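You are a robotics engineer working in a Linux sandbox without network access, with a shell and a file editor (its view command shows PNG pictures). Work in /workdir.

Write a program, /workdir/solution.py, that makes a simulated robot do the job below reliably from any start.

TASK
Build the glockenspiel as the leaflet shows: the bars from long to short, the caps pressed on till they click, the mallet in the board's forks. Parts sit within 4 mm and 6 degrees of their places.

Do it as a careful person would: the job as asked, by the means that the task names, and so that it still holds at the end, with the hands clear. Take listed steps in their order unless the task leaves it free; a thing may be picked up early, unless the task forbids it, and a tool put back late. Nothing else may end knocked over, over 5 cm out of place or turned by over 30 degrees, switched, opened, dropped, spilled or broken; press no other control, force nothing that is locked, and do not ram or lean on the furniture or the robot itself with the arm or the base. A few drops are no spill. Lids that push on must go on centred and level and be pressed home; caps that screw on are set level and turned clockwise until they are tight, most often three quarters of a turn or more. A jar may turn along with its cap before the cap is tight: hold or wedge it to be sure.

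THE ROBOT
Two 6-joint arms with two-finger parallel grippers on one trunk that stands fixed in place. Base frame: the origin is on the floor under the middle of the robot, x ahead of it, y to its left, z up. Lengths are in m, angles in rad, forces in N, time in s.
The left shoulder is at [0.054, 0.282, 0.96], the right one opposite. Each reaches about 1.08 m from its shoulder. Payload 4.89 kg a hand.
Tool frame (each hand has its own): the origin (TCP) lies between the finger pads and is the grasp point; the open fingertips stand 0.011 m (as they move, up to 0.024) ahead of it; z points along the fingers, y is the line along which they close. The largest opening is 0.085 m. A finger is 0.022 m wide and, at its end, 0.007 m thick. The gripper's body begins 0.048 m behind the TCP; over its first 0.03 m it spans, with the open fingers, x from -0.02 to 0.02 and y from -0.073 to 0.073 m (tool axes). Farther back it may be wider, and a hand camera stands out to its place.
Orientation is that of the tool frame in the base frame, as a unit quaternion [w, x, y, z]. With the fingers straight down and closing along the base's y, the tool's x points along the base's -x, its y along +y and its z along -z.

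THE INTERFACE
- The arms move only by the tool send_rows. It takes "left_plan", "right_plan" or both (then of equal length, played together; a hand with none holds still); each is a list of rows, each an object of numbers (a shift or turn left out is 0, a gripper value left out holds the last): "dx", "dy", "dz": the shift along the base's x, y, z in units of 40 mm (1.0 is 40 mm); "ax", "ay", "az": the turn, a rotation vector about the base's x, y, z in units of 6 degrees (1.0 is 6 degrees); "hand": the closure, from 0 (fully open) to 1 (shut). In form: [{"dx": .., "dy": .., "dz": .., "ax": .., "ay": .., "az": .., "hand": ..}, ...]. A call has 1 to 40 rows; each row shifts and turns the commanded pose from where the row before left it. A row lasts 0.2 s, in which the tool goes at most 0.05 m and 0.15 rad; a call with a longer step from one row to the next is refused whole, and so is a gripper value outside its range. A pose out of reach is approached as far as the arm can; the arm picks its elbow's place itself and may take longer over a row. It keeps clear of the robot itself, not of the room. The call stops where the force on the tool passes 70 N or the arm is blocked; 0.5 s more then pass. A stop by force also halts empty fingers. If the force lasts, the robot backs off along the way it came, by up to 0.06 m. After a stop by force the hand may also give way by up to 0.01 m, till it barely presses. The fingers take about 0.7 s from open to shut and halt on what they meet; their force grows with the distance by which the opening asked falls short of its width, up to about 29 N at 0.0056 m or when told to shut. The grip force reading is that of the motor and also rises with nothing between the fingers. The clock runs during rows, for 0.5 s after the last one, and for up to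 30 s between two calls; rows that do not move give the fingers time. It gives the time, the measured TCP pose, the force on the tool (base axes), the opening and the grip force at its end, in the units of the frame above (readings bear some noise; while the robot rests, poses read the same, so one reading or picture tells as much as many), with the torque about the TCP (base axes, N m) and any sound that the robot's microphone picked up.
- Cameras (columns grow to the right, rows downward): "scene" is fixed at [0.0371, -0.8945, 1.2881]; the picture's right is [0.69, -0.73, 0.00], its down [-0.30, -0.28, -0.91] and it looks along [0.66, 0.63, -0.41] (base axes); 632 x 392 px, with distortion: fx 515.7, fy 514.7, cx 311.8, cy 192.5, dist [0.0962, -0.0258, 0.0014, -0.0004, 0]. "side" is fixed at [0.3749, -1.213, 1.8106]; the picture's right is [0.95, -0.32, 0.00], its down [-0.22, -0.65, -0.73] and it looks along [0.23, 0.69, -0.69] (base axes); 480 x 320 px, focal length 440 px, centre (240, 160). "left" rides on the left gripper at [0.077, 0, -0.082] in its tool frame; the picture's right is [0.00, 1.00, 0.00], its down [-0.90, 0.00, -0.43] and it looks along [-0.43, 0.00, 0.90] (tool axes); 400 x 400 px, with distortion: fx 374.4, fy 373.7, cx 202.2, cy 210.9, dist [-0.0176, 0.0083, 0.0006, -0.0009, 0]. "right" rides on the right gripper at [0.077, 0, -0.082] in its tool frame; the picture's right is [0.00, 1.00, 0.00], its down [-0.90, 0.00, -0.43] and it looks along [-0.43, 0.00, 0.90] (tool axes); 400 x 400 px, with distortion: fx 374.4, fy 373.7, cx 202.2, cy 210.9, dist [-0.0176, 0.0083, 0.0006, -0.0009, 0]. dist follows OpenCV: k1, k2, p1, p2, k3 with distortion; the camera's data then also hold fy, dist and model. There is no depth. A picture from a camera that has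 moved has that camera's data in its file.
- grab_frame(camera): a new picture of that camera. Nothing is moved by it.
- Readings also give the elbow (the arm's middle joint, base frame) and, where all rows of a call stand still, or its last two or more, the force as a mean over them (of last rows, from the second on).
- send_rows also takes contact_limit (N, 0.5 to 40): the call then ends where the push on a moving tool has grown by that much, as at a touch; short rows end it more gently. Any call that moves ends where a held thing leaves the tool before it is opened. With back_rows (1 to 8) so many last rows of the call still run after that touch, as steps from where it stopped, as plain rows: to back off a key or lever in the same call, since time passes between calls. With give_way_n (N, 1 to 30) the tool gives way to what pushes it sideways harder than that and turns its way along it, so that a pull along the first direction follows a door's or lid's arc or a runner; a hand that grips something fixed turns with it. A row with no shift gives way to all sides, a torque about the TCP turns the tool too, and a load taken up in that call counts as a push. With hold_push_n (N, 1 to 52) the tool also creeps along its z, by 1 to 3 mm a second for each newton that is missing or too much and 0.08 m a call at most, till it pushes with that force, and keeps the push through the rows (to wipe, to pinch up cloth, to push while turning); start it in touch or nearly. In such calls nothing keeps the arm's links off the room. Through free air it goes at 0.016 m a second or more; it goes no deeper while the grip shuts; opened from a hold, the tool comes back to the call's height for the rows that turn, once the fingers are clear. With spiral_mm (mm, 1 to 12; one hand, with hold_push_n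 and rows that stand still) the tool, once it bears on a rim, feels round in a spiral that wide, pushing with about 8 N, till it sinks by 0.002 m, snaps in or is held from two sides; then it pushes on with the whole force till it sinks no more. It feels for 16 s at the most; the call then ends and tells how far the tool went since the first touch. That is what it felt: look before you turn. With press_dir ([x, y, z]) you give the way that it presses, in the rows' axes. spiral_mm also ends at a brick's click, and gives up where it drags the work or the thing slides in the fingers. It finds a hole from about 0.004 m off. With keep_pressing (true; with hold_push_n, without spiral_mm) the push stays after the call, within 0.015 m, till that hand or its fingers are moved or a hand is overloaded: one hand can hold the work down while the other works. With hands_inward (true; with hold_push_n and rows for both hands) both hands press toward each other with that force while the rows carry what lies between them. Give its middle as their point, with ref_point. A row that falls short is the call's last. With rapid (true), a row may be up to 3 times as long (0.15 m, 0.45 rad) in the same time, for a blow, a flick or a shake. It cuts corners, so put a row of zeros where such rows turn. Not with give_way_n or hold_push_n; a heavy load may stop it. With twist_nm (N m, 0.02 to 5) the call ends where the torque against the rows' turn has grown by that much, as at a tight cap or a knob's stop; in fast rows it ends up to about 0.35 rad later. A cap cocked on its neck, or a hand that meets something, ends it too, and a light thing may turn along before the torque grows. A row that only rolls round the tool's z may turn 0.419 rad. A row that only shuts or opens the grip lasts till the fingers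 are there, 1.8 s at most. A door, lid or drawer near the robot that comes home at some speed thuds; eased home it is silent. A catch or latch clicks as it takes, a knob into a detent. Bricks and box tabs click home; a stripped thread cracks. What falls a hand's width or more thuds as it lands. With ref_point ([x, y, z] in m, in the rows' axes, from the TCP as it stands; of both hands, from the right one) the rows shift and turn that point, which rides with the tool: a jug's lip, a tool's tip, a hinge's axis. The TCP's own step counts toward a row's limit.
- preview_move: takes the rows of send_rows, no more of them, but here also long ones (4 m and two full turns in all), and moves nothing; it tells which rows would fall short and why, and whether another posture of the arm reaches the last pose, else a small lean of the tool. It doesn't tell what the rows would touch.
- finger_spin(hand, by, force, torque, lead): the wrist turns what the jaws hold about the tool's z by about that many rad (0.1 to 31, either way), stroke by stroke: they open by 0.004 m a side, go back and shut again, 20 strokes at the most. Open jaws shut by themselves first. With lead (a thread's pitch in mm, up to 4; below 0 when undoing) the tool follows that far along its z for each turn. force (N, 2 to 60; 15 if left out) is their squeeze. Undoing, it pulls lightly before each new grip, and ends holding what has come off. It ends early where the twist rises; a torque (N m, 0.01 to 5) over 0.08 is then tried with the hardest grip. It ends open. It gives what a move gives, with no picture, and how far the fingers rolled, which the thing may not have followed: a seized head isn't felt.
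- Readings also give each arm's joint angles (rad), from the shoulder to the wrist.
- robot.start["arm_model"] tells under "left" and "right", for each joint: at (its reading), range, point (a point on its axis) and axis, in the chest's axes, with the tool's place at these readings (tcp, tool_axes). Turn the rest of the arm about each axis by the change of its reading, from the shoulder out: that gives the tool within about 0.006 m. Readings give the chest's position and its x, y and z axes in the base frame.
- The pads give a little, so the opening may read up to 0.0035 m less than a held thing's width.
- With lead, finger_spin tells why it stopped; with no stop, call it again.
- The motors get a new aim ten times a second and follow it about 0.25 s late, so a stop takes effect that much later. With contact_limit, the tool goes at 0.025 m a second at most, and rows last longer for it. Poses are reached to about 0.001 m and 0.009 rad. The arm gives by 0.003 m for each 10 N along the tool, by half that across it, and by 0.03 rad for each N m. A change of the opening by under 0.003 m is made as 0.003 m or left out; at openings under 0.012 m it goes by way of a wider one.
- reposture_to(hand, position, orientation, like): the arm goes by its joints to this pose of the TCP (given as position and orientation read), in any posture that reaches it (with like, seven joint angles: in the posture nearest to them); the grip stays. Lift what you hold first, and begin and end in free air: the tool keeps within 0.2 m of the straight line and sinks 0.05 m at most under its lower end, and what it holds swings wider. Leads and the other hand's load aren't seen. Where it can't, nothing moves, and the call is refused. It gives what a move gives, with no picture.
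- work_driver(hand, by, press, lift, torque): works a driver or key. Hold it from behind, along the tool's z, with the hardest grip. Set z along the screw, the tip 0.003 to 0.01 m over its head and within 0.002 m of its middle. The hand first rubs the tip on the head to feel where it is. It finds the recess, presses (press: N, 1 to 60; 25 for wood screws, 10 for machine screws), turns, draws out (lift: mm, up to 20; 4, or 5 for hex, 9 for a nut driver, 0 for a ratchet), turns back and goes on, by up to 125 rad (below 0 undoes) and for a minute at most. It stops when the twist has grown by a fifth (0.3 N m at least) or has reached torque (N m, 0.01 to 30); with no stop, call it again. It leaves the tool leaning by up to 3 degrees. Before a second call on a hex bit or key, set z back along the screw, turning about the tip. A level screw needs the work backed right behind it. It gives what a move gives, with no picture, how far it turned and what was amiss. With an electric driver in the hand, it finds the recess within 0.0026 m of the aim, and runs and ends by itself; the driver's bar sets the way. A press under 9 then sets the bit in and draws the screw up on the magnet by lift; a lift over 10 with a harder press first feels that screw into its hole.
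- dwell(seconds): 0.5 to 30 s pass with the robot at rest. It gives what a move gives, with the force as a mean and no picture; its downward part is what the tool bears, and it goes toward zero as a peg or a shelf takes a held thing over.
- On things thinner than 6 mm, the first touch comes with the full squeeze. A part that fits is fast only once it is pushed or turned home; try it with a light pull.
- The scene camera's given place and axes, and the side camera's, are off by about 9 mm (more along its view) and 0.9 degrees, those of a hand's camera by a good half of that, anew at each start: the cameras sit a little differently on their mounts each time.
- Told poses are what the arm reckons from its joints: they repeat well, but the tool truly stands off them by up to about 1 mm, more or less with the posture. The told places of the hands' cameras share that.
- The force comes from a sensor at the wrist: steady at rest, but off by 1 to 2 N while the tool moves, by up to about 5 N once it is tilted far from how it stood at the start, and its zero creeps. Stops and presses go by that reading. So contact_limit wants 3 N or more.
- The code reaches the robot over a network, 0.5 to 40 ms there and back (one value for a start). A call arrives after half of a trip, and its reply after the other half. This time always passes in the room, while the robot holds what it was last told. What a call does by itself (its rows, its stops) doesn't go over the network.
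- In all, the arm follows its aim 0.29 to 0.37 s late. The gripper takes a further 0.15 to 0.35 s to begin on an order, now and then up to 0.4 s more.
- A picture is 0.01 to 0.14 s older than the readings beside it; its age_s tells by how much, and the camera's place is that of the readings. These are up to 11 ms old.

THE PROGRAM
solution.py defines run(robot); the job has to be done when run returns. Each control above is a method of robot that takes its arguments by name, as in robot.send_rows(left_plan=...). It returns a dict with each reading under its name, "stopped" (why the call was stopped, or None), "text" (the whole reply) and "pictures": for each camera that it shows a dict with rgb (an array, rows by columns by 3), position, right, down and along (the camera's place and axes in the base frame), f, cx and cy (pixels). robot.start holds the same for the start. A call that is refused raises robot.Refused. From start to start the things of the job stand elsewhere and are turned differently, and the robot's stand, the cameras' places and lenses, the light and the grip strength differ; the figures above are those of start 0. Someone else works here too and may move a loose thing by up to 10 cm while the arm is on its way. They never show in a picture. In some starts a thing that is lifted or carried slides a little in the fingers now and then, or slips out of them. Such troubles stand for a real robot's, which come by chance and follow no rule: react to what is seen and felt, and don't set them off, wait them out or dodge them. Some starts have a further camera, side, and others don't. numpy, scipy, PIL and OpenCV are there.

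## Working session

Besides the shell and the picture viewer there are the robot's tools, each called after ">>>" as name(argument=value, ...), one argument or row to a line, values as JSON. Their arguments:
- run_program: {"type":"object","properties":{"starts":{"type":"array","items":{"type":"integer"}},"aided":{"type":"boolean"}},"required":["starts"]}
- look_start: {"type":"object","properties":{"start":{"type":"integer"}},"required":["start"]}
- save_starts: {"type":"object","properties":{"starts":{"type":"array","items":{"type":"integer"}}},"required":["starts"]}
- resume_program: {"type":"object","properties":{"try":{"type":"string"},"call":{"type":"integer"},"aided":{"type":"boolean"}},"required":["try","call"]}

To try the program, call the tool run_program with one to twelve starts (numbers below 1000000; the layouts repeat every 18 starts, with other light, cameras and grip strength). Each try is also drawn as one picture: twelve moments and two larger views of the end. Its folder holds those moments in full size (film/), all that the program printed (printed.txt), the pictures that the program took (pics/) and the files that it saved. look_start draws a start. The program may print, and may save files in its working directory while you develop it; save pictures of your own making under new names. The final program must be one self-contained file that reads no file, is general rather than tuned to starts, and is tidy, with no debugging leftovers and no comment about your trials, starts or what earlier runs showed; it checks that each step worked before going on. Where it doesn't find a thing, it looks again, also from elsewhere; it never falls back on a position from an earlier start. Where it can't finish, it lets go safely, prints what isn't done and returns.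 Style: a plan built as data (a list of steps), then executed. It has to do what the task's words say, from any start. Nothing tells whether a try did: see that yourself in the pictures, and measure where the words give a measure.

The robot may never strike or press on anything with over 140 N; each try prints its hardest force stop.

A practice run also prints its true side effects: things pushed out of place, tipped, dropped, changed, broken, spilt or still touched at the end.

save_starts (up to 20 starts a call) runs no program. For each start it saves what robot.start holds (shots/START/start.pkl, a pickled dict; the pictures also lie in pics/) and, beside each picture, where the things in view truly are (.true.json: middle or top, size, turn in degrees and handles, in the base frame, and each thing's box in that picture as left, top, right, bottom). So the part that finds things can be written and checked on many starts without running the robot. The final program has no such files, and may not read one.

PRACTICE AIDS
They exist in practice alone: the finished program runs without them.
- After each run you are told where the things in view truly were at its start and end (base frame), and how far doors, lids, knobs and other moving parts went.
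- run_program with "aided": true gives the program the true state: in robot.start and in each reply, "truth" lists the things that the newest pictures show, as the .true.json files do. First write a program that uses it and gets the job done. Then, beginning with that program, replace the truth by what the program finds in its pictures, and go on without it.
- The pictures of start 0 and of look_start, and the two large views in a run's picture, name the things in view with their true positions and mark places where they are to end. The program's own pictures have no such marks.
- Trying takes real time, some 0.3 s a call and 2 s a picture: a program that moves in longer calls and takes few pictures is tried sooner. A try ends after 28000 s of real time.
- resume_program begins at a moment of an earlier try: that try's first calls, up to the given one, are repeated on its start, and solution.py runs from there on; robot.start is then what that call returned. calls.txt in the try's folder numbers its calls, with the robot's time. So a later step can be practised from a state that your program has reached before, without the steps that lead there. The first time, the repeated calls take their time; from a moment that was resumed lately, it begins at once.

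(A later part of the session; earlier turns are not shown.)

```bash
cd /workdir && cat src/a_kit.py src/b_parts.py
```

```text
"""Build the glockenspiel: rails on the board, bars on the rails, caps on the pins, mallet in the forks.

Parts are found in the hand cameras' pictures by colour and then measured by fitting their known
outlines to the edges seen. Poses are 4 x 4 matrices in the base frame; lengths are in metres.
"""
from copy import copy
from dataclasses import dataclass, field
from functools import cached_property
from itertools import product

import cv2
import numpy as np
from scipy.spatial.transform import Rotation

MM = 0.001
DEG = np.pi / 180
UP = np.array([0.0, 0.0, 1.0])


# ---------------------------------------------------------------- poses

def pose(place=(0, 0, 0), turn=(0, 0, 0)):
    """The pose with this position and rotation vector."""
    matrix = np.eye(4)
    matrix[:3, :3] = Rotation.from_rotvec(turn).as_matrix()
    matrix[:3, 3] = place
    return matrix


def level(place, yaw=0.0):
    return pose(place, (0, 0, yaw))


def inverse(matrix):
    return np.linalg.inv(matrix)


def apply(matrix, points):
    return np.asarray(points, float) @ matrix[:3, :3].T + matrix[:3, 3]


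def shifted(matrix, shift):
    return pose(shift) @ matrix


def raised(matrix, height):
    return shifted(matrix, height * UP)


def turned(matrix, yaw):
    """The pose, turned about its own z."""
    return matrix @ level((0, 0, 0), yaw)


def turn_of(matrix):
    return Rotation.from_matrix(matrix[:3, :3]).as_rotvec()


def yaw_of(matrix):
    return np.arctan2(matrix[1, 0], matrix[0, 0])


def tilt_of(matrix):
    return np.arccos(np.clip(matrix[2, 2], -1, 1))


def heading(yaw):
    return np.array([np.cos(yaw), np.sin(yaw), 0.0])


def unit(vectors):
    return vectors / np.maximum(np.linalg.norm(vectors, axis=-1, keepdims=True), 1e-12)


def apart(a, b):
    """Distance between two places, seen from above."""
    return np.linalg.norm((np.asarray(a) - b)[..., :2], axis=-1)


# ---------------------------------------------------------------- boxes
# A box is its three ranges in its own frame. The room that a thing takes is a list of (pose, box) pairs.

def corners(box):
    return np.array(list(product(*box)))


def carried(frame, room):
    return [(frame @ place, box) for place, box in room]


def solids(room):
    """Middles, axes (as rows) and half sizes of the boxes."""
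    frames, boxes = map(np.array, zip(*room))
    axes = frames[:, :3, :3].transpose(0, 2, 1)
    return frames[:, :3, 3] + np.einsum("bi,bik->bk", boxes.mean(2), axes), axes, np.ptp(boxes, axis=2) / 2


def gaps(first, second):
    """For each pair of boxes, how far apart they are at least; below zero where they overlap."""
    (middle_a, axes_a, half_a), (middle_b, axes_b, half_b) = solids(first), solids(second)
    axes_a, axes_b = np.broadcast_arrays(axes_a[:, None], axes_b[None])
    crossed = np.cross(axes_a[:, :, :, None], axes_b[:, :, None]).reshape(len(first), len(second), 9, 3)
    axes = unit(np.concatenate([axes_a, axes_b, crossed + 1e-9], axis=2))
    spans = (np.abs(axes @ axes_a.swapaxes(2, 3)) @ half_a[:, None, :, None]
             + np.abs(axes @ axes_b.swapaxes(2, 3)) @ half_b[None, :, :, None])
    return np.max(np.abs(axes @ (middle_b[None] - middle_a[:, None])[..., None]) - spans, axis=(2, 3))


def hidden(points, eye, room):
    """Which of the points the boxes hide from the eye."""
    if not room:
        return np.zeros(len(points), bool)
    middles, axes, halves = solids(room)
    start = np.einsum("bik,bk->bi", axes, eye - middles)[:, None]
    ray = (points - eye) @ axes.swapaxes(1, 2) + 1e-12
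    near, far = (-start - np.sign(ray) * halves[:, None]) / ray, (-start + np.sign(ray) * halves[:, None]) / ray
    return np.any(np.maximum(near.max(2), 0) < np.minimum(far.min(2), 0.995), axis=0)


# ---------------------------------------------------------------- outlines
# An outline gives, for an eye in the part's frame: points on the part's visible edges, the edges'
# directions, the outward directions, and the cue by which such an edge is told in a picture.

EDGE_STEP = 2 * MM


def line(a, b, outward, cue):
    a, b = np.array(a, float), np.array(b, float)
    count = max(2, round(np.linalg.norm(b - a) / EDGE_STEP))
    points = a + (np.arange(count)[:, None] + 0.5) / count * (b - a)
    return points, np.tile(unit(b - a), (count, 1)), np.tile(outward, (count, 1)), cue


def arc(centre, radius, cue, middle=0.0, span=2 * np.pi, axes=((1, 0, 0), (0, 1, 0))):
    count = max(4, round(span * 2.5), round(span * radius / EDGE_STEP))
    angle = middle + ((np.arange(count) + 0.5) / count - 0.5) * span
    outward = np.c_[np.cos(angle), np.sin(angle)] @ axes
    return centre + radius * outward, np.c_[-np.sin(angle), np.cos(angle)] @ axes, outward, cue


@dataclass
class Slab:
    """The silhouette of a flat box with bevelled edges.

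    With `blur` (rad), its sides are shiny and take on other colours. Where one shows, both its edges count,
    or neither if they lie closer together than that.
    """
    length: float
    width: float
    bottom: float
    top: float
    cue: str
    bevel: float = 0.0
    blur: float = 0.0

    def edges(self, eye):
        half = np.array([self.length, self.width, 0]) / 2
        inset = np.array([1, 0, 0, 1]) * self.bevel
        height = np.array([self.top, self.top - self.bevel, self.bottom + self.bevel, self.bottom])
        for axis, sign in product((0, 1), (-1, 1)):
            outward, along = sign * np.eye(3)[axis], np.eye(3)[1 - axis] * (half - MM - self.bevel)
            angle = np.arctan2(half[axis] - inset - sign * eye[axis], eye[2] - height)
            outmost = angle.argmax()
            strip = angle[outmost] - angle[0]
            if strip < 0.002 or not self.blur:
                edges = {outmost: self.cue}
            else:
                edges = {0: "any", outmost: "any"} if strip > self.blur else {}
            for edge, cue in edges.items():
                middle = outward * (half - inset[edge]) + UP * height[edge]
                yield line(middle - along, middle + along, outward, cue)


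@dataclass
class Hole:
    """The mouth of an upright hole. Its far wall is dark; past its near rim anything may show."""
    centre: np.ndarray
    radius: float

    def edges(self, eye):
        near = np.arctan2(*(eye - self.centre)[1::-1])
        yield arc(self.centre, self.radius, "dark", near + np.pi, np.pi)
        yield arc(self.centre, self.radius, "any", near, np.pi)


@dataclass
class Rod:
    """The two flanks of a round rod."""
    a: tuple
    b: tuple
    radius: float
    cue: str

    def edges(self, eye):
        a, b = np.array(self.a), np.array(self.b)
        side = unit(np.cross(b - a, eye - a))
        for outward in (side, -side):
            yield line(a + self.radius * outward, b + self.radius * outward, outward, self.cue)


@dataclass
class Pin:
    """The tapered top of a shiny pin. Its tip counts only where it is seen against the rail's felt."""
    tip: np.ndarray
    felt_top: float
    felt_colour: str

    def edges(self, eye):
        slope = (self.tip - eye) / max(eye[2] - self.tip[2], MM)
        on_felt = abs(slope[1]) * (self.tip[2] - self.felt_top) < 5 * MM
        cue, shoulder = "not " + self.felt_colour if on_felt else "any", self.tip - 3 * MM * UP
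        yield from Rod(shoulder - 4 * MM * UP, shoulder, 2 * MM, cue).edges(eye)
        if on_felt:
            rim = (self.tip, MM) if np.hypot(*slope[:2]) > 0.33 else (shoulder, 2 * MM)
            yield arc(*rim, cue, np.arctan2(slope[1], slope[0]), 90 * DEG)


@dataclass
class Flank:
    """The side of a rail that has fallen over, its y axis up: the wood's edges, and the felt as a thin line."""
    felt_cue: str

    def edges(self, eye):
        brow = -7.5 if eye[2] > FELT_TOP * MM else 7.5
        yield line(mm(-126, brow, FELT_TOP), mm(126, brow, FELT_TOP), UP, self.felt_cue)
        yield line(mm(-126, 8, 20), mm(126, 8, 20), -UP, self.felt_cue)
        yield line(mm(-146, 8, 0), mm(146, 8, 0), -UP, "any")
        for end in (-1, 1):
            yield line(mm(end * 147, 8, 1), mm(end * 147, 8, 19), (end, 0, 0), "any")


@dataclass
class Drum:
    """The silhouette of a dark cylinder with rounded edges. An end that faces the eye may be lit."""
    radius: float
    height: float
    rounding: float

    def edges(self, eye):
        low, high = UP * self.rounding, UP * (self.height - self.rounding)
        yield from Rod(low, high, self.radius, "dark").edges(eye)
        for end, out in ((low, -UP), (high, UP)):
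            facing = (eye - end) @ out > 0
            middle = np.arctan2(eye[1], eye[0]) + np.pi * facing
            cue = "any" if facing else "dark"
            points, along, outward, _ = arc(end, self.radius - self.rounding, cue, middle, np.pi)
            normals = unit(np.cross(along, eye - points))
            normals *= np.sign(np.sum(normals * (outward + out), axis=1))[:, None]
            yield points + self.rounding * normals, along, normals, cue


@dataclass
class Ball:
    centre: tuple
    radius: float
    cue: str

    def edges(self, eye):
        sight = unit(eye - self.centre)
        first = unit(np.cross(sight, (0.6, 0.8, 0)))
        yield arc(np.array(self.centre), self.radius, self.cue, axes=(first, np.cross(sight, first)))


@dataclass
class Piece:
    """An outline, less the edges that the given boxes hide."""
    outline: list
    hiders: list

    def edges(self, eye):
        own = [edge for shape in self.outline for edge in shape.edges(eye)]
        for cue in dict.fromkeys(edge[3] for edge in own):
            columns = [np.vstack(column) for column in zip(*(edge[:3] for edge in own if edge[3] == cue))]
            clear = ~hidden(columns[0], eye, self.hiders)
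            yield *(column[clear] for column in columns), cue


# ---------------------------------------------------------------- the kit
# The board's frame has x from the long bars to the short ones and y from the forks to the back.
# Every other part has x along its length. Origins lie in the undersides; the mallet's is on its axis.

BAR_COLOURS = ("red", "orange", "yellow", "green", "teal", "blue", "purple", "pink")
BOARD_TOP, FELT_TOP, BAR_TOP, CAP_TOP = 9.5, 21.5, 5.0, 13.0
BARS_TOP = BOARD_TOP + FELT_TOP + BAR_TOP
BAR_PITCH, BAR_MIDDLE = 32.0, 17.8
RAIL_SPREAD, RAIL_SLANT = 37.5, 3.32 * DEG
PEG_X, FORK_X, FORK_Y = 136.0, 55.0, -95.0
PIN_TOPS = {"red": 38.0, "green": 32.0}
PIN_XS = [(index - 3.5) * BAR_PITCH / np.cos(RAIL_SLANT) for index in range(8)]
HALF_TURNS = (0.0, np.pi)
BALL, STICK_RADIUS = np.array([91 * MM, 0, 0]), 3.5 * MM
CAP_MIDDLE = CAP_TOP / 2 * MM * UP
ON_ITS_SIDE = pose((0, FELT_TOP * MM, 8 * MM), (np.pi / 2, 0, 0))  # a fallen rail, its felt at the origin, facing -y


def mm(*values):
    return np.array(values, float) * MM


@dataclass
class Patch:
    """A coloured face by which a part is told from above, and the part's poses relative to it."""
    colour: str
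    length: float
    width: float
    height: float
    lies: tuple = (pose(),)
    least: float = 0.25


@dataclass
class Hold:
    """How a part is taken: its width between the pads, the heights that they cover, and the choices left."""
    width: float
    low: float
    high: float
    offsets: tuple = (0.0,)
    turns: tuple = HALF_TURNS


@dataclass(eq=False)
class Part:
    """A part of the kit.

    `seat` is its place on the board, `rests` are heights over the table at which it may lie, and
    `rack` is the boxes of what it lies on at the first of them. `side_outline` shows when it has fallen over.
    """
    kind: str
    name: str
    outline: list
    boxes: list
    patches: list
    hold: Hold = None
    seat: np.ndarray = None
    rests: tuple = (0.0,)
    rack: tuple = ()
    side_outline: list = None
    pose: np.ndarray = None
    rack_pose: np.ndarray = None
    handled: bool = False
    face_down: bool = False
    flips: int = 0
    fitted: bool = False

    def fallen(self, frame):
        return self.kind == "rail" and tilt_of(frame) > 45 * DEG

    def room(self, frame=None):
        return [(self.pose if frame is None else frame, box) for box in self.boxes]


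def make_board():
    forks = [mm((x - 5, x + 5), (FORK_Y - 9, FORK_Y + 9), (0, 31)) for x in (-FORK_X, FORK_X)]
    return Part("board", "board", [Slab(*mm(310, 225, 0, BOARD_TOP), "warm", bevel=2.3 * MM)],
                [mm((-155, 155), (-112.5, 112.5), (0, BOARD_TOP))] + forks, [Patch("wood", *mm(310, 225, BOARD_TOP))])


def make_rail(colour, side):
    """The rail with this felt, at the back (side 1) or the front (side -1)."""
    top = PIN_TOPS[colour]
    outline = [Slab(*mm(254.4, 15.05, 19.8, FELT_TOP), colour)]
    outline += [Hole(mm(x, 0, 20), 4.75 * MM) for x in (-136.2, 136.2)]
    outline += [Pin(mm(x, 0, top), FELT_TOP * MM, colour) for x in PIN_XS]
    boxes = [mm((-147, 147), (-8, 8), (0, FELT_TOP))] + [mm((x - 2, x + 2), (-2, 2), (0, top)) for x in PIN_XS]
    pins = [Rod(mm(x, 0, FELT_TOP + 1), mm(x, 0, top - 3), 2 * MM, "any") for x in PIN_XS]
    fallen = [turned(pose(), turn) @ ON_ITS_SIDE for turn in HALF_TURNS]
    patches = [Patch(colour, *mm(254, 16, FELT_TOP)), Patch("thin " + colour, *mm(254, 9, 15), fallen, 0.04)]
    return Part("rail", f"{colour} rail", outline, boxes, patches, Hold(*mm(16, 7, 20), offsets=mm(0, -30, -60)),
                level(mm(0, BAR_MIDDLE + side * RAIL_SPREAD, BOARD_TOP), -side * RAIL_SLANT), mm(0, BOARD_TOP),
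                side_outline=[Flank("thin " + colour), Piece(pins, [(pose(), boxes[0])])])


def pin_place(index):
    """Where bar number `index` lies along the board, and how far its holes are from its middle (mm)."""
    x = (index - 3.5) * BAR_PITCH
    return x, RAIL_SPREAD - x * np.tan(RAIL_SLANT)


def make_bar(index):
    colour, length = BAR_COLOURS[index], 159.4 - 6.72 * index
    x, hole = pin_place(index)
    outline = [Slab(*mm(length, 25, 0, BAR_TOP), colour, blur=0.016)]
    outline += [Hole(mm(end * hole, 0, BAR_TOP), 3 * MM) for end in (-1, 1)]
    return Part("bar", f"{colour} bar", outline, [mm((-length / 2, length / 2), (-12.5, 12.5), (0, BAR_TOP))],
                [Patch(colour, *mm(length, 25, BAR_TOP))], Hold(*mm(25, -1.5, BAR_TOP), offsets=mm(0, -0.37 * length)),
                level(mm(x, BAR_MIDDLE, BOARD_TOP + FELT_TOP), np.pi / 2), mm(12, 0, BOARD_TOP + FELT_TOP, 42),
                [mm((x - 5, x + 5), (-45, 45), (-12, 0)) for x in (-20, 20)])


def make_cap(index):
    x, hole = pin_place(index)
    return Part("cap", f"{BAR_COLOURS[index]} bar's cap", [Drum(*mm(6.5, CAP_TOP, 1.7))],
                [mm((-6.5, 6.5), (-6.5, 6.5), (0, CAP_TOP))], [Patch("black", *mm(13, 13, CAP_TOP / 2))],
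                Hold(*mm(13, 3, CAP_TOP), turns=np.arange(24) * 15 * DEG),
                level(mm(x, BAR_MIDDLE + hole, BARS_TOP)), mm(0, BOARD_TOP, BARS_TOP))


def tipped(cap_pose, angle):
    """A cap's pose, turned about the y axis through its middle."""
    return cap_pose @ pose(CAP_MIDDLE, (0, angle, 0)) @ pose(-CAP_MIDDLE)


def make_mallet():
    outline = [Ball(BALL, 11 * MM, "red")]
    boxes = [mm((-102, 80), (-3.5, 3.5), (-3.5, 3.5)), mm((80, 102), (-11, 11), (-11, 11))]
    rack = [mm((-70, 70), (-18, 18), (-22, -17))] + [mm((x - 8, x + 8), (-9, 9), (-22, 8)) for x in (-FORK_X, FORK_X)]
    return Part("mallet", "mallet", outline, boxes, [Patch("red", *mm(22, 22, 0), [pose(-BALL)])],
                Hold(*mm(7, -6, 6), mm(32, 20), (0.0,)), level(mm(0, FORK_Y, 25.7)), mm(21.5, 11, BARS_TOP + 11), rack)


# ---------------------------------------------------------------- the hand

FULL_OPENING = 85 * MM
PAD_HALF, PAD_LENGTH = 11 * MM, 38 * MM
BODY_BOXES = [mm((-20, 20), (-73, 73), (-78, -48)), mm((-55, 60), (-45, 45), (-170, -68)),
              mm((60, 108), (-18, 18), (-115, -68)), mm((-60, 120), (-70, 70), (-300, -185))]


def tip_reach(opening):
    """How far the fingertips stand ahead of the TCP."""
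    return np.interp(opening / MM, (17, 25, 34, 42, 59, 85), (24.0, 23.7, 23.0, 22.0, 19.0, 11.0)) * MM


def finger_boxes(opening):
    """Boxes (x, y and z ranges in the tool frame) round the pads, their carriers and the links."""
    gap, tip = opening / 2 / MM, tip_reach(opening) / MM
    one_side = [((-11, 11), (gap, gap + 7.5), (tip - 38, tip)),
                ((-8, 8), (gap + 7, gap + 15), (tip - 38, tip - 9)),
                ((-14, 14), (gap, gap + 20), (tip - 55, tip - 36)),
                ((-14, 14), (gap + 15, gap + 45), (tip - 70, tip - 42))]
    return [mm(x, (sign * y[0], sign * y[1]), z) for x, y, z in one_side for sign in (-1, 1)]


@dataclass
class Pads:
    """The edges of the two finger pads, in the tool frame, that the hand's camera sees against the ground."""
    opening: float

    def edges(self, eye):
        tip = tip_reach(self.opening) / MM
        for side in (-1, 1):
            y = side * self.opening / 2 / MM
            yield line(mm(-11, y, tip - 20), mm(-11, y, tip - 4), (-1, 0, 0), "dark")
            yield line(mm(-7, y, tip), mm(7, y, tip), UP, "dark")
            yield line(mm(10.2, y + side, tip - 1.6), mm(10.2, y + side * 6.5, tip - 1.6), UP, "dark")


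def hand_room(opening):
    return [(np.eye(4), box) for box in finger_boxes(opening) + BODY_BOXES]


def stance(yaw, lean=0.0, cant=0.0):
    """The tool's turn with the fingers down, leaning ahead along `yaw` and canted sideways; the camera is behind."""
    return level((0, 0, 0), yaw) @ pose(turn=(cant, 0, 0)) @ pose(turn=(0, np.pi - lean, 0))
```

```bash
cd /workdir && cat src/c_vision.py; cat dev.py; cat d_log.py
```

```text
# ---------------------------------------------------------------- pictures

# Hue (degrees), its half range, and the saturations over which a pixel comes to count as that colour.
COLOURS = {
    "red": (-2, 13, 0.25, 0.45), "orange": (22, 9, 0.45, 0.62), "yellow": (54, 13, 0.12, 0.28),
    "green": (130, 28, 0.18, 0.32), "teal": (180, 18, 0.2, 0.38), "blue": (222, 16, 0.28, 0.45),
    "purple": (273, 18, 0.18, 0.32), "pink": (318, 29, 0.07, 0.17), "wood": (36, 19, 0.12, 0.27),
}


def ramp(values, low, high):
    return np.clip((values - low) / (high - low), 0, 1)


def grey_balance(pictures):
    """Channel gains that make the greyish parts of these pictures grey."""
    pixels = np.vstack([picture["rgb"][::3, ::3].reshape(-1, 3) for picture in pictures]).astype(np.float32)
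    pixels = pixels[(pixels.min(1) > 50) & (pixels.max(1) < 245)]
    gains = np.ones(3, np.float32)
    for limit in (0.25, 0.15, 0.1):
        scaled = pixels * gains
        grey = pixels[np.ptp(scaled, axis=1) < limit * scaled.max(1)]
        if len(grey):
            middle = np.median(grey / grey.mean(1, keepdims=True), axis=0)
            gains = 1 / middle
    return gains


@dataclass
class Camera:
    """What is learnt about a camera: its true pose relative to the told one, and its colour cast."""
    offset: np.ndarray = field(default_factory=pose)
    gains: np.ndarray = field(default_factory=lambda: np.ones(3, np.float32))


class View:
    """A picture. `free` masks the pixels that nothing close to the lens hides."""

    def __init__(self, picture, camera):
        self.picture, self.camera = picture, camera
        self.told = told_pose(picture)
        self.focal = np.array([picture["f"], picture.get("fy", picture["f"])])
        self.middle = np.array([picture["cx"], picture["cy"]])
        self.dist = picture.get("dist", np.zeros(5))
        self.free = np.ones(picture["rgb"].shape[:2], np.float32)
        self.cues = {}

    @property
    def pose(self):
        return self.told @ self.camera.offset

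    @property
    def eye(self):
        return self.pose[:3, 3]

    def project(self, points):
        """Pixels of points in the base frame; far outside the picture for those not ahead of the lens."""
        local = apply(inverse(self.pose), points)
        flat = np.clip(local[..., :2] / np.maximum(local[..., 2:], 1e-4), -1.2, 1.2)
        x, y = flat[..., 0], flat[..., 1]
        k1, k2, p1, p2, k3 = self.dist
        r2 = x * x + y * y
        radial = 1 + r2 * (k1 + r2 * (k2 + r2 * k3))
        bent = np.stack([x * radial + 2 * p1 * x * y + p2 * (r2 + 2 * x * x),
                         y * radial + p1 * (r2 + 2 * y * y) + 2 * p2 * x * y], -1)
        return bent * self.focal + self.middle

    def rays(self, pixels):
        """Directions in the base frame along which these pixels look."""
        flat = (pixels - self.middle) / self.focal
        flat /= 1 + self.dist[0] * np.sum(flat ** 2, axis=1, keepdims=True)
        return unit(np.c_[flat, np.ones(len(flat))]) @ self.pose[:3, :3].T

    def behind(self, room):
        """This view, less the pixels that these boxes hide."""
        rows, columns = self.free.shape
        pixels = np.stack(np.meshgrid(np.arange(0.5, columns, 2), np.arange(0.5, rows, 2)), -1)
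        mask = hidden(self.eye + self.rays(pixels.reshape(-1, 2)), self.eye, room).reshape(pixels.shape[:2])
        view = copy(self)
        view.free = self.free * (1 - cv2.resize(cv2.dilate(np.uint8(mask), np.ones((3, 3))), (columns, rows)))
        return view

    @cached_property
    def rgb(self):
        return np.float32(self.picture["rgb"]) / 255 * self.camera.gains

    @cached_property
    def linear(self):
        """The picture in linear light, in which blurred edges keep their places."""
        return self.rgb ** 2.2

    @cached_property
    def hsv(self):
        levelled = np.minimum(self.rgb, self.camera.gains.min())  # what is overexposed has no colour cast
        return cv2.split(cv2.cvtColor(cv2.GaussianBlur(levelled, (0, 0), 0.7), cv2.COLOR_RGB2HSV))

    @cached_property
    def gradient(self):
        """How fast the logarithm of each colour changes, along the rows and the columns."""
        image = np.log(cv2.GaussianBlur(self.rgb, (0, 0), 0.9) + 0.05)
        return [cv2.Sobel(image, -1, *order) / 8 for order in ((1, 0), (0, 1))]

    def cue(self, name):
        """An image that is higher inside an edge of this kind than outside it."""
        if name not in self.cues:
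            hue, saturation, value = self.hsv
            if name in COLOURS:
                middle, half, low, high = COLOURS[name]
                off = np.abs((hue - middle + 180) % 360 - 180)
                image = ramp(half - off, -4, 4) * ramp(saturation, low, high) * ramp(value, 0.04, 0.1)
            elif name.startswith("not "):
                image = 1 - self.cue(name[4:])
            elif name.startswith("thin "):
                red, green, _ = cv2.split(np.log(cv2.GaussianBlur(self.rgb, (0, 0), 0.7) + 0.05))
                tinge = red - green if name == "thin red" else green - red
                ridge = cv2.morphologyEx(tinge, cv2.MORPH_TOPHAT, np.ones((7, 7)))
                image = np.maximum(self.cue(name[5:]), ramp(ridge, 0.03, 0.13))
            elif name == "warm":
                red, _, blue = cv2.split(cv2.GaussianBlur(self.rgb, (0, 0), 0.7) + 0.02)
                image = 2.5 * np.log(red / blue)
            elif name == "sheen":
                image = ramp(self.linear.min(2) / np.clip(np.median(self.linear), 0.02, 0.33), 0.4, 0.8)
            elif name == "black":
                shade = value / (cv2.medianBlur(np.uint8(np.clip(value, 0, 1) * 255), 61) / 255 + 0.01)
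                image = ramp(-shade, -0.8, -0.3) * ramp(-saturation * shade, -0.27, -0.17)
            else:
                image = -1.5 * np.log(value + 0.04)
            self.cues[name] = image.astype(np.float32)
        return self.cues[name]


def told_pose(picture):
    matrix = pose(picture["position"])
    matrix[:3, :3] = Rotation.from_matrix(np.array([picture[k] for k in ("right", "down", "along")]).T).as_matrix()
    return matrix


def sample(image, pixels):
    """The image's values at a two-dimensional array of pixels; 0 outside it."""
    return cv2.remap(image, pixels.astype(np.float32), None, cv2.INTER_LINEAR)


# ---------------------------------------------------------------- fitting outlines to pictures

def find_edges(view, pixels, normals, cue, reach):
    """How far out along each normal the edge lies (pixels), whether one is there, and whether it could be seen."""
    steps = np.arange(-reach - 2, reach + 2.01, 0.5)
    track = pixels[:, None] + steps[None, :, None] * normals[:, None]
    sideways = normals[:, None, ::-1] * (1, -1)

    def profile(image):
        return sum(sample(image, track + k * sideways) for k in (-1, 0, 1)) / 3

    colour, inside, clear = profile(view.linear), profile(view.cue(cue)), sample(view.free, track) > 0.99
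    change = np.linalg.norm(colour[:, 2:] - colour[:, :-2], axis=2)
    strength = change[:, 3:-3]
    contrast, drop = 3.5 * strength / (colour.mean(2)[:, 4:-4] + 0.02), inside[:, 1:-7] - inside[:, 7:-1]
    if cue == "any":
        drop = contrast
    elif cue in COLOURS and reach <= 5:  # the edge stays where a sheen washes the colour out or the ground shares it
        own = np.maximum(inside, profile(view.cue("sheen")))[:, 1:-7]
        drop = np.maximum(drop, own * np.minimum(contrast, 0.6))
    steps = steps[4:-4]
    usable = clear[:, :-8] & clear[:, 8:]
    score = usable * np.clip(drop, 0, 1) * strength ** 0.3 * np.exp(-0.5 * (steps / reach) ** 2)
    rows, best = np.arange(len(pixels)), score.argmax(1)
    around = np.arange(-2, 3)
    weights = change[rows[:, None], best[:, None] + 3 + around] ** 3 + 1e-9
    offset = steps[best] + 0.5 * weights @ around / weights.sum(1)
    visible = usable[:, len(steps) // 2]
    return offset, visible & (drop[rows, best] > 0.25) & (score[rows, best] > 0), visible


@dataclass
class Sighting:
    """The edges of one outline that were found in one view."""
    points: np.ndarray
    normals: np.ndarray
    pixels: np.ndarray
    weights: np.ndarray
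    visible: float

    def misses(self, view, frame):
        return np.sum((self.pixels - view.project(apply(frame, self.points))) * self.normals, axis=1)

    def hits(self, view, frame):
        """The weights of the edges that lie on the outline, within about a pixel or half a millimetre."""
        half_mm = 0.5 * MM * view.focal[0] / np.linalg.norm(apply(frame, self.points) - view.eye, axis=1)
        return self.weights[np.abs(self.misses(view, frame)) < np.maximum(1.2, half_mm)]

    def slopes(self, view, frame):
        """How the outline moves across its edges with small moves of the part and of the camera."""
        places = apply(frame, self.points)
        at = view.project(places)
        slope = np.stack([np.sum((view.project(places + 1e-5 * axis) - at) * self.normals, axis=1)
                          for axis in np.eye(3)], axis=1) / 1e-5
        by_part, by_camera = slope @ frame[:3, :3], -slope @ view.pose[:3, :3]
        return (np.c_[by_part, np.cross(self.points, by_part)],
                np.c_[by_camera, np.cross(apply(inverse(view.pose), places), by_camera)])


def sight(view, outline, frame, reach):
    """Seek the outline's edges within `reach` pixels; those with no cue of their own only from close by."""
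    eye = apply(inverse(frame), view.eye)
    by_cue = {}
    for shape in outline:
        for *edge, cue in shape.edges(eye):
            if len(edge[0]) and (cue != "any" or reach <= 5):
                by_cue.setdefault(cue, []).append(edge)
    found, visible_weight = [(np.zeros((0, 3)), np.zeros((0, 2)), np.zeros((0, 2)), np.zeros(0))], 0
    for cue, edges in by_cue.items():
        points, directions, outwards = (np.vstack(column) for column in zip(*edges))
        pixels = view.project(apply(frame, points))
        along = view.project(apply(frame, points + 1e-4 * directions)) - pixels
        outward = view.project(apply(frame, points + 1e-4 * outwards)) - pixels
        normals = unit(along)[:, ::-1] * (1, -1)
        normals *= np.sign(np.sum(normals * outward, axis=1))[:, None]
        offset, there, visible = find_edges(view, pixels, normals, cue, reach)
        weights = np.minimum(1, np.linalg.norm(along, axis=1) * EDGE_STEP / 1e-4 / 5)
        found.append([column[there] for column in (points, normals, pixels + offset[:, None] * normals, weights)])
        visible_weight += weights[visible].sum()
    return Sighting(*(np.concatenate(column) for column in zip(*found)), visible_weight)


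def slack(shift, turn):
    """How far a pose may be off along and about its own axes (one standard deviation; mm and degrees)."""
    return np.r_[mm(*shift), np.multiply(turn, DEG)]


def difference(guess, actual):
    between = inverse(guess) @ actual
    return np.r_[between[:3, 3], turn_of(between)]


@dataclass(eq=False)
class Fit:
    """An outline whose pose is to be measured in some views. With a parent, the guess is in the parent's frame."""
    outline: list
    guess: np.ndarray
    slack: np.ndarray
    views: list
    parent: "Fit" = None
    pose: np.ndarray = None
    count: int = 0
    found: float = 0.0
    visible: float = 0.0

    @property
    def expected(self):
        return self.parent.pose @ self.guess if self.parent else self.guess

    @property
    def off(self):
        return difference(self.expected, self.pose)

    @property
    def support(self):
        """The share of the visible outline along which an edge was found."""
        return self.found / max(1e-9, self.visible)

    def good(self, support=0.72, count=15):
        return self.support >= support and self.count >= count


def in_frame(frame):
    """The matrix that tells a small shift and turn in the axes of this frame."""
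    back = inverse(frame)
    return np.block([[back[:3, :3], np.cross(back[:3, 3], back[:3, :3].T).T], [np.zeros((3, 3)), back[:3, :3]]])


CAMERA_SLACK = slack((5, 5, 5), (0.6, 0.6, 0.6))


def solve(fits, reaches=(8, 5, 3, 2), camera=None):
    """Fit the poses, and with them the camera's offset if a camera is given, by robust least squares."""
    size = 6 * len(fits) + 6
    columns = dict(zip([*fits, None], np.arange(size).reshape(-1, 6)))

    def add(misses, weights, slopes):
        chosen, slope = np.concatenate([columns[fit] for fit in slopes]), np.hstack(list(slopes.values()))
        normal[np.ix_(chosen, chosen)] += slope.T @ (slope * weights[:, None])
        pull[chosen] += slope.T @ (weights * misses)

    for fit in fits:
        fit.pose = fit.expected if fit.pose is None else fit.pose
        fit.count = fit.found = fit.visible = 0
    for reach in reaches:
        seen = [(fit, view, sight(view, fit.outline, fit.pose, reach)) for fit in fits for view in fit.views]
        for scale in (reach, reach / 2, reach / 3):
            normal, pull = np.zeros((size, size)), np.zeros(size)
            if camera:
                add(-difference(np.eye(4), camera.offset), CAMERA_SLACK ** -2, {None: np.eye(6)})
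            else:
                add(np.zeros(6), np.full(6, 1e18), {None: np.eye(6)})
            for fit in fits:
                by_parent = {fit.parent: -in_frame(fit.guess)} if fit.parent else {}
                add(-fit.off, fit.slack ** -2, {fit: np.eye(6), **by_parent})
            for fit, view, sighting in seen:
                if len(sighting.points):
                    misses = sighting.misses(view, fit.pose)
                    add(misses, sighting.weights / (1 + (misses / scale) ** 2) ** 2,
                        dict(zip((fit, None), sighting.slopes(view, fit.pose))))
            steps = np.linalg.solve(normal, pull).reshape(-1, 2, 3)
            for fit, step in zip(fits, steps):
                fit.pose = fit.pose @ pose(*step)
            if camera:
                camera.offset = camera.offset @ pose(*steps[-1])
    for fit, view, sighting in seen:
        hits = sighting.hits(view, fit.pose)
        fit.count += len(hits)
        fit.found += hits.sum()
        fit.visible += sighting.visible
    return fits


def measure(outline, guess, spread, views, reaches=(8, 5, 3, 2)):
    return solve([Fit(outline, guess, spread, views)], reaches)[0]
import zlib,glob,pickle,json,os,sys
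import numpy as np,cv2
exec(compile(''.join(open(f).read() for f in sorted(glob.glob('/workdir/src/*.py'))),'joined','exec'))
MOUNT=np.eye(4); MOUNT[:3,:3]=Rotation.from_matrix(np.array([[0,1,0],[-0.903,0,-0.43],[-0.43,0,0.903]]).T).as_matrix(); MOUNT[:3,3]=[0.077,0,-0.082]
def mkview(d,cam,w=0.085): return View(d,cam).behind([(told_pose(d)@inverse(MOUNT),b) for b in finger_boxes(w)])
def draw(view,items,sc=3,mask=False,reach=2,crop=None):
    im=cv2.resize(np.ascontiguousarray(view.picture['rgb']),None,fx=sc,fy=sc,interpolation=cv2.INTER_CUBIC)
    f=lambda p:tuple(int(round(x)) for x in np.clip((p+0.5)*sc-0.5,-5000,5000))
    fr=view.free
    if mask:
        cs,_=cv2.findContours(cv2.resize((fr<0.5).astype(np.uint8),None,fx=sc,fy=sc,interpolation=cv2.INTER_NEAREST),cv2.RETR_LIST,cv2.CHAIN_APPROX_SIMPLE); cv2.drawContours(im,cs,-1,(0,255,255),1)
    for ol,fp in items:
        eye=apply(inverse(fp),view.eye)
        for s in ol:
            for P,T,N,c in s.edges(eye):
                for a,b in zip(view.project(apply(fp,P-T*0.0005)),view.project(apply(fp,P+T*0.0005))): cv2.line(im,f(a),f(b),(0,255,0),1)
        if reach:
            for p in sight(view,ol,fp,reach).pixels: cv2.circle(im,f(p),1,(255,0,255),-1)
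    if crop is not None:
        x0,y0,x1,y1=[int(c*sc) for c in crop]; im=im[y0:y1,x0:x1]
    return im
def save(ims,cols,out='/workdir/v/a.png'):
    h=max(i.shape[0] for i in ims);w=max(i.shape[1] for i in ims)
    W=np.zeros((h*((len(ims)+cols-1)//cols),w*cols,3),np.uint8)
    for k,i in enumerate(ims): W[(k//cols)*h:(k//cols)*h+i.shape[0],(k%cols)*w:(k%cols)*w+i.shape[1]]=i
    cv2.imwrite(out,W[...,::-1])
def fmt(T): return '(%.1f %.1f %.1f | yaw %.2f tilt %.2f)'%(*(T[:3,3]*1000),np.degrees(yaw_of(T)),np.degrees(tilt_of(T)))
def fd(d): return '(%.2f %.2f %.2f | %.2f %.2f %.2f)'%(*(d[:3]*1000),*np.degrees(d[3:]))

def deser(o): return [globals()[n](**{k:(deser(v) if k=='outline' else list(zip(*v)) if k=='hiders' else v) for k,v in d.items()}) for n,d in o]
class Run:
    def __init__(s,name):
        s.dir=sorted(glob.glob('/workdir/runs/%s*'%name))[0]; s.start,s.rec=pickle.load(open(s.dir+'/rec.pkl','rb'))
        s.fits=pickle.load(open(s.dir+'/fits.pkl','rb')) if os.path.exists(s.dir+'/fits.pkl') else []
        ps=sorted([f for f in glob.glob(s.dir+'/pics/*.png') if not os.path.basename(f).startswith('000_')],key=lambda f:int(os.path.basename(f).split('_')[0]))
        gs=[i+1 for i,c in enumerate(s.rec) if c[2]['pictures']]; s.png=dict(zip(gs,ps[-len(gs):]))
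    def reply(s,n):
        r=dict(s.rec[n-1][2]); r['pictures']={c:dict(p,rgb=cv2.imread(s.png[n])[...,::-1].copy()) for c,p in r['pictures'].items()}; return r
    def pic(s,n): return list(s.reply(n)['pictures'].values())[0]
    def fit(s,n,who=None,k=-1):
        d=[f for f in s.fits if f['n']==n and (who is None or f['who']==who)][k]; return s.mk(d)
    def mk(s,d,ol=True):
        vs=[]
        for c,off,g,fr in d['views']:
            v=View(s.pic(c),Camera(off,g)); v.free=np.unpackbits(np.frombuffer(zlib.decompress(fr),np.uint8))[:v.free.size].reshape(v.free.shape).astype(np.float32); vs.append(v)
        f=Fit(deser(d['outline']) if ol else None,d['guess'],d['slack'],vs,None,d['pose'],d['count'],d['count'],d['count']/max(d['sup'],1e-3))
        f.kids=[(deser(o),p) for o,p in d.get('kids',[])]; return f
class Fake:
    Refused=KeyError
    def __init__(s,run): s.run=run; s.n=0; s.start=run.start
    def __getattr__(s,name):
        def call(**k):
            s.n+=1
            if s.n>len(s.run.rec) or s.run.rec[s.n-1][0]!=name: raise StopIteration('replay diverged at %d'%s.n)
            return s.run.reply(s.n)
        return call
@dataclass
class Disc:
    centre: tuple
    radius: float
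    cue: str = "dark"
    def edges(self, eye): yield arc(np.array(self.centre), self.radius, self.cue)
# ---- dev recorder
import zlib as _zl, pickle as _pk, time as _tm, traceback as _tb, sys as _sys
_LOG=open('log.txt','w'); _REC=[]; _N=[0]; _VIEWS=[]; _WATCH=set(); _SEEN={}
def _l(*a): print(*a,file=_LOG,flush=True)
def _f(T): return '(%.1f %.1f %.1f|y%.1f t%.1f)'%(*(T[:3,3]*1000),np.degrees(yaw_of(T)),np.degrees(tilt_of(T)))
def _d(d): return '(%.2f %.2f %.2f|%.2f %.2f %.2f)'%(*(d[:3]*1000),*np.degrees(d[3:]))
def _who():
    f=_sys._getframe(2)
    while f.f_code.co_name in('send','move','grip'): f=f.f_back
    return f.f_code.co_name
class _Rec:
    def __init__(s,r): s._r=r; s.start=r.start; s.Refused=r.Refused
    def __getattr__(s,n):
        def call(**k):
            r=getattr(s._r,n)(**k); _N[0]+=1
            for c,p in (r.get('pictures') or {}).items(): p['call']=_N[0]
            q=dict(r); q['pictures']={c:{a:b for a,b in p.items() if a!='rgb'} for c,p in (r.get('pictures') or {}).items()}
            _REC.append((n,k,q))
            for t in (r.get('truth') or []):
                if any(w in t['name'].replace('felted ','') for w in _WATCH) and _SEEN.get(t['name'])!=(t['centre'],t['tilt']) and (t['name']!='pin cap' or t['tilt']>5):
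                    _SEEN[t['name']]=(t['centre'],t['tilt']); _l('   truth #%d'%_N[0],t['name'],t['centre'],'yaw',t['yaw'],'tilt',t['tilt'])
            if n!='grab_frame' and n!='preview_move':
                h='left' if 'left_plan' in k or k.get('hand')=='left' else 'right'; rows=k.get(h+'_plan',[])
                o={a:b for a,b in k.items() if 'plan' not in a}
                ex={a:b for a,b in r.items() if not a.startswith(("left_","right_","chest")) and "joints allow" not in a and "stopped" not in a and a not in('text','pictures','stopped','time_s','truth')}
                _l('   #%d %s %s n%d'%(_N[0],_who(),h[0],len(rows)),o or '','t%.0f'%r['time_s'],np.round(np.array(r[h+'_position'])*1000,1),'F',r[h+'_contact_force'],'w%.1f'%(r[h+'_width']*1000),(r['stopped'] or '').split('): ')[-1][:30],str(ex or '')[:200],('TEXT '+r['text'][:60]+' .. '+r['text'][-150:]).replace(chr(10),'|') if 'hold_push_n' in k and 'VERB' in globals() else '')
            return r
        return call
def _ser(o): return [(type(x).__name__,{k:(_ser(v) if k=='outline' else _pack(v) if k=='hiders' else v) for k,v in x.__dict__.items()}) for x in o]
def _pack(h): return (np.float32([a for a,b in h]),np.float32([b for a,b in h]))
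_solve=solve
def solve(fits,*a,**k):
    _solve(fits,*a,**k); fr=_sys._getframe(1)
    while fr.f_code.co_name in('measure','measure_loose','fit_among_others','<listcomp>','<genexpr>'): fr=fr.f_back
    who=fr.f_code.co_name; p=fr.f_locals.get('part') or fr.f_locals.get('cap'); f=fits[0]; name=getattr(p,'name','')
    if who not in('candidates','examine') or f.support>0.55: _VIEWS.append(dict(who='track' if who=='measure_built' else who,n=_N[0],name=name,outline=_ser(f.outline),guess=f.guess,pose=f.pose,slack=f.slack,sup=f.support,count=f.count,kids=[(_ser(g.outline),g.pose) for g in fits[1:]],views=[(v.picture.get('call'),v.camera.offset,v.camera.gains,_zl.compress(np.packbits(v.free>0.5).tobytes())) for v in f.views]))
    calls=[v.picture.get('call') for v in f.views]
    if who=='measure_built':
        _l('  track',len(fits),calls,_f(f.pose),'d',_d(f.off),'sup %.2f'%(sum(g.found for g in fits)/max(1,sum(g.visible for g in fits))))
        for q,g in fr.f_locals['fits'].items():
            if q in fr.f_locals['doubted']: _l('  seated',q.name,calls,_d(g.off),'sup %.2f n%d'%(g.support,g.count))
    elif who not in('candidates','examine') or f.support>0.55: _l('  fit',who,name,calls,_f(f.pose),'d',_d(f.off),'sup %.2f n%d'%(f.support,f.count))
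    if len(a)>1: _l('  camera',_d(difference(np.eye(4),a[1].offset)),a[1].gains)
    return fits
_pg=plan_grasp
def plan_grasp(part,*a,**k):
    t=_tm.process_time(); g=_pg(part,*a,**k)
    if g is None: _l('plan',part.name,'NONE',_f(part.pose))
    else:
        T=inverse(g.held); _l('plan',part.name,_f(part.pose),g.arm.side,'lean %.0f cant %.0f'%(np.degrees(np.arcsin(-T[2,0])),np.degrees(np.arcsin(T[2,1]))),'x %.0f open %.0f turns %.0f %.0f'%(T[0,3]*1000,g.opening*1000,np.degrees(g.pick_turn),np.degrees(g.seat_turn)),'%.1fs'%(_tm.process_time()-t))
    return g
_ti=Trouble.__init__
def _tinit(s,*a): _l('TROUBLE #%d'%_N[0],*a); _ti(s,*a)
Trouble.__init__=_tinit
_STATES={}; _co=carry_out
def carry_out(step,builder):
    b=builder.bench
    _STATES[step.words]=dict(n=_N[0],parts=[(p.pose,p.fitted,False,p.rack_pose,p.handled) for p in [b.board]+b.parts],arms=[(a.camera.offset,a.camera.gains,a.table,a.base,a.mount) for a in b.arms],leaflet=b.leaflet,stands=list(b.stands),busy=b.arms.index(b.busy) if b.busy else None)
    _l('STEP',step.words,'after #%d'%_N[0]); return _co(step,builder)
_run=run
def run(robot):
    t=_tm.time()
    w=_Rec(robot)
    try: _run(w)
    except BaseException: _l(_tb.format_exc()); print(_tb.format_exc()[-400:])
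    finally:
        st=dict(w.start)
        _pk.dump((st,_REC),open('rec.pkl','wb')); _pk.dump(_VIEWS,open('fits.pkl','wb')); _pk.dump(_STATES,open('states.pkl','wb')); _l('real %.0f cpu %.0f'%(_tm.time()-t,_tm.process_time()))

_pt=plan_turning
def plan_turning(part,*a,**k):
    t=_tm.process_time(); g=_pt(part,*a,**k)
    if g is None: _l('turning NONE',part.name,_f(part.pose),len(a[0]),'%.1fs'%(_tm.process_time()-t)); return None
    T=part.pose@inverse(g.held)
    _l('turning',part.name,_f(part.pose),np.round(part.pose[:3,2],2),g.arm.side,'pick',_f(T),'drop',_f(g.path[0]),_f(g.path[-1]),'->',_f(g.path[0]@g.held),'%.1fs'%(_tm.process_time()-t)); return g
_sl=shows_letter
def shows_letter(*a):
    r=_sl(*a); _l('letter #%d'%_N[0],r); return r
_he=hole_end
def hole_end(p,v):
    q=_he(p,v); _l('hole_end',_f(q),np.round(q[:3,2],2)); return q

_ex=Bench.examine; _ma=match; _SC=[]
def match(*a):
    r=_ma(*a); _SC.append(r[0]); return r
def _examine(b,cap):
    _SC.clear(); p=cap.pose; r=_ex(b,cap); _l('examined #%d'%_N[0],_f(p),'%.2f'%max(_SC+[0]),r); return r
Bench.examine=_examine
_wo=way_out
def way_out(m,r):
    s=_wo(m,r); _l('way_out',np.round(m*1000),np.round(s*1000)); return s
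```

```bash
cd /workdir && d=$(ls -d runs/037_start138*); ls $d; grep -n "STEP\|TROUBLE" $d/log.txt | head -30; awk '/STEP fit the yellow bar/,/TROUBLE/' $d/log.txt | cut -c1-190 | head -70
```

```text
calls.txt
film
film.png
fits.pkl
log.txt
pics
printed.txt
rec.pkl
solution.py
states.pkl
1:STEP find the board after #0
13:STEP calibrate the left camera after #7
23:STEP calibrate the right camera after #17
34:STEP find the leaflet after #28
37:STEP find the parts after #32
162:STEP fit the red rail after #57
192:STEP fit the green rail after #78
229:STEP fit the red bar after #104
254:STEP fit the orange bar after #120
284:STEP fit the yellow bar after #141
312:STEP fit the green bar after #160
379:TROUBLE #202 the green bar won't go on
546:TROUBLE #281 the green bar won't go on
731:TROUBLE #354 the green bar won't go on
921:TROUBLE #436 the green bar won't go on
922:STEP clear the hands after #436
STEP fit the yellow bar after #141
plan yellow bar (674.7 169.2 730.3|y10.9 t0.0) right lean 15 cant -0 x -3 open 41 turns 0 180 0.1s
   #142 travel l n21  t232 [ 438.6  452.  1128.6] F [-0.2, 0.3, -0.4] w84.7   
   #143 travel r n21  t237 [673.5 168.9 805.9] F [-0.2, -0.5, 0.5] w40.7   
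  fit confirm yellow bar [144] (675.0 170.2 730.8|y11.1 t0.0) d (0.46 0.95 0.26|0.00 -0.00 0.19) sup 1.00 n188
   #145 grab r n1  t238 [672.9 169.7 785.4] F [0.0, 0.0, 0.5] w40.7   
   #146 grab r n1 {'contact_limit': 5.0} t240 [672.2 170.  754.5] F [0.0, -0.4, 0.7] w40.7   
   #147 grab r n1  t241 [672.2 170.  754.5] F [0.4, -0.2, 0.6] w24.7   
  fit see_held yellow bar [148] (675.2 170.7 731.1|y10.8 t0.2) d (0.35 0.39 0.32|0.06 0.16 -0.26) sup 1.00 n168
  fit see_held yellow bar [148] (675.2 170.7 731.1|y10.8 t0.2) d (0.35 0.39 0.31|0.04 0.17 -0.26) sup 1.00 n168
   #149 travel r n3  t243 [672.1 169.8 806.6] F [-0.5, 0.2, -0.4] w24.7   
   #150 travel r n15  t246 [792.9 -97.6 822.6] F [0.2, 0.8, -0.1] w24.7   
  fit see_held yellow bar [151] (796.2 -97.2 799.2|y4.4 t0.2) d (0.09 -0.02 -0.06|-0.22 -0.10 0.01) sup 1.00 n169
  fit see_held yellow bar [151] (796.2 -97.2 799.2|y4.4 t0.2) d (0.09 -0.02 -0.05|-0.23 -0.09 0.01) sup 1.00 n169
  track 5 [151] (808.6 -48.8 718.8|y94.8 t0.1) d (-0.53 0.72 0.23|0.01 0.11 0.09) sup 0.93
   #152 settle r n2  t248 [790.9 -98.5 795.3] F [0.1, 0.2, 0.0] w24.7   
   #153 settle r n4  t249 [792.1 -98.3 795.5] F [-0.1, 0.0, 0.3] w24.7   
   #154 settle r n4  t251 [792.  -98.3 795. ] F [0.2, 0.4, -0.1] w24.7   
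  fit see_held yellow bar [155] (795.2 -98.2 771.6|y4.1 t0.2) d (0.07 -0.17 0.04|0.06 0.03 -0.06) sup 1.00 n168
  fit see_held yellow bar [155] (795.2 -98.2 771.6|y4.1 t0.2) d (0.07 -0.17 0.04|0.06 0.03 -0.06) sup 1.00 n168
  track 5 [151, 155] (808.6 -48.8 718.8|y94.8 t0.1) d (0.01 -0.05 0.25|0.01 0.09 -0.01) sup 0.95
   #156 lower r n1 {'contact_limit': 5.0} t252 [792.3 -98.4 781.1] F [0.0, 0.4, 0.5] w24.7   
  fit see_held yellow bar [157] (795.4 -97.8 757.6|y4.2 t0.2) d (-0.06 0.44 -0.08|0.10 0.04 0.01) sup 0.97 n161
  fit see_held yellow bar [157] (795.4 -97.8 757.6|y4.2 t0.2) d (-0.06 0.44 -0.08|0.10 0.04 0.01) sup 0.97 n161
   #158 release r n1  t254 [792.3 -98.4 781.1] F [0.1, 0.5, 0.9] w31.9   
   #159 release r n4  t255 [791.9 -98.4 830.5] F [0.3, 0.1, -0.5] w31.9   
  track 6 [160] (808.5 -48.6 718.7|y94.9 t0.1) d (0.15 0.14 0.15|0.02 0.11 0.04) sup 0.93
  seated yellow bar [160] (0.38 0.27 0.49|0.01 -0.11 -0.79) sup 0.99 n178
STEP fit the green bar after #160
plan green bar (833.0 321.1 730.4|y6.1 t0.0) left lean 15 cant -0 x -3 open 41 turns 0 180 0.1s
   #161 travel r n17  t260 [ 435.5 -477.6 1129.7] F [-0.1, 0.2, 0.0] w85.1   
   #162 travel l n15  t263 [831.2 320.6 806.7] F [-0.4, -0.7, 0.5] w40.7   
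  fit confirm green bar [163] (833.6 322.4 730.4|y6.1 t0.0) d (0.74 1.26 0.10|0.00 0.01 -0.06) sup 0.98 n179
   #164 grab l n1  t264 [830.9 322.2 784.5] F [-0.8, -0.3, 0.3] w40.7   
   #165 grab l n1 {'contact_limit': 5.0} t266 [831.1 322.  755.1] F [0.0, -0.9, 1.0] w40.7   
   #166 grab l n1  t268 [831.  322.  755.1] F [-0.3, -1.0, 0.9] w24.7   
  fit see_held green bar [167] (834.2 322.4 730.5|y6.0 t0.3) d (0.67 -0.06 0.10|-0.24 0.08 -0.08) sup 1.00 n158
  fit see_held green bar [167] (834.2 322.4 730.5|y6.0 t0.3) d (0.67 -0.06 0.10|-0.25 0.08 -0.08) sup 1.00 n158
   #168 travel l n3  t269 [831.2 322.1 805.9] F [-0.5, -1.5, -0.1] w24.7   
   #169 travel l n19  t274 [788.7 -66.5 823.8] F [-0.8, -1.0, 0.0] w24.7   
  fit see_held green bar [170] (792.3 -66.3 799.2|y4.2 t0.4) d (0.18 -0.22 -0.01|0.41 0.08 0.08) sup 0.98 n157
  fit see_held green bar [170] (792.3 -66.3 799.2|y4.2 t0.4) d (0.19 -0.22 -0.02|0.41 0.08 0.08) sup 0.98 n156
  track 6 [170] (809.4 -49.9 718.4|y95.0 t0.1) d (-1.36 -0.80 0.07|0.06 -0.04 0.16) sup 0.83
   #171 settle l n2  t275 [789.6 -67.5 795.9] F [0.1, -0.6, 0.5] w24.7   
  fit see_held green bar [172] (793.0 -66.8 771.6|y5.4 t0.2) d (-0.13 0.43 0.24|-0.18 0.12 0.03) sup 1.00 n157
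  fit see_held green bar [172] (793.0 -66.8 771.6|y5.4 t0.2) d (-0.13 0.43 0.25|-0.19 0.12 0.03) sup 1.00 n157
  track 6 [170, 172] (809.8 -50.4 718.0|y95.0 t0.0) d (-0.52 -0.42 -0.30|0.02 -0.04 -0.04) sup 0.75
   #173 settle l n1  t276 [790.  -68.7 795.7] F [-0.8, -0.5, 0.8] w24.7   
   #174 settle l n4  t278 [790.4 -68.7 795.2] F [-0.5, -0.3, 0.2] w24.7   
  fit see_held green bar [175] (793.8 -68.4 770.8|y4.6 t0.0) d (0.03 -0.32 -0.02|-0.07 -0.07 -0.04) sup 0.98 n155
  fit see_held green bar [175] (793.8 -68.4 770.8|y4.6 t0.1) d (0.02 -0.32 -0.01|-0.12 -0.07 -0.04) sup 0.98 n155
  track 6 [170, 175] (810.0 -50.6 717.9|y95.0 t0.1) d (-0.23 -0.12 -0.40|0.01 -0.06 0.04) sup 0.74
   #176 lower l n1 {'contact_limit': 5.0} t280 [790.8 -68.8 789.6] F [-0.7, -0.3, 0.3] w24.7 the force on the tool changed   
  fit see_held green bar [177] (794.1 -68.4 764.7|y4.5 t1.0) d (-0.09 0.18 -0.48|-0.03 1.01 -0.05) sup 1.00 n156
  fit see_held green bar [177] (794.1 -68.4 764.8|y4.5 t1.0) d (-0.09 0.18 -0.48|-0.02 1.01 -0.05) sup 1.00 n156
   #178 travel l n1  t281 [790.8 -68.8 806.8] F [-0.4, -0.5, 0.1] w24.7   
   #179 travel l n3  t282 [790.3 -68.6 823.5] F [-0.6, -0.9, -0.4] w24.7   
  fit see_held green bar [180] (794.1 -68.2 799.0|y5.0 t0.2) d (-0.04 -0.14 0.23|-0.07 0.01 -0.04) sup 0.98 n155
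  fit see_held green bar [180] (794.1 -68.2 799.0|y5.0 t0.2) d (-0.02 -0.14 0.23|-0.14 0.02 -0.04) sup 0.98 n155
  track 6 [180] (809.4 -49.8 718.1|y94.9 t0.1) d (0.89 0.48 -0.16|0.09 -0.03 -0.09) sup 0.81
   #181 settle l n2  t283 [789.5 -68.2 795.7] F [-0.5, -0.6, 0.4] w24.7   
   #182 settle l n4  t285 [789.3 -68.1 796.2] F [-0.5, -0.9, 0.7] w24.7   
   #183 settle l n4  t286 [789.5 -67.5 794.9] F [-0.7, -0.5, -0.1] w24.7   
  fit see_held green bar [184] (793.1 -67.3 770.4|y5.4 t0.1) d (-0.08 -0.14 0.03|0.12 0.05 0.10) sup 0.99 n158
  fit see_held green bar [184] (793.1 -67.3 770.4|y5.4 t0.1) d (-0.07 -0.14 0.03|0.12 0.04 0.10) sup 0.99 n158
  track 6 [180, 184] (809.4 -50.1 718.2|y95.0 t0.1) d (-0.32 0.04 -0.09|0.10 -0.07 0.06) sup 0.76
   #185 lower l n1 {'contact_limit': 5.0} t288 [789.5 -67.7 789.1] F [-0.1, -0.6, 0.7] w24.7 the force on the tool changed   
  fit see_held green bar [186] (793.0 -67.2 764.7|y5.4 t1.7) d (-0.04 0.30 0.10|0.31 1.44 0.01) sup 1.00 n154
  fit see_held green bar [186] (793.0 -67.2 764.7|y5.4 t1.7) d (-0.02 0.30 0.10|0.20 1.45 0.01) sup 1.00 n154
   #187 travel l n1  t289 [789.2 -67.7 807.4] F [-1.0, -0.5, -0.3] w24.7   
```

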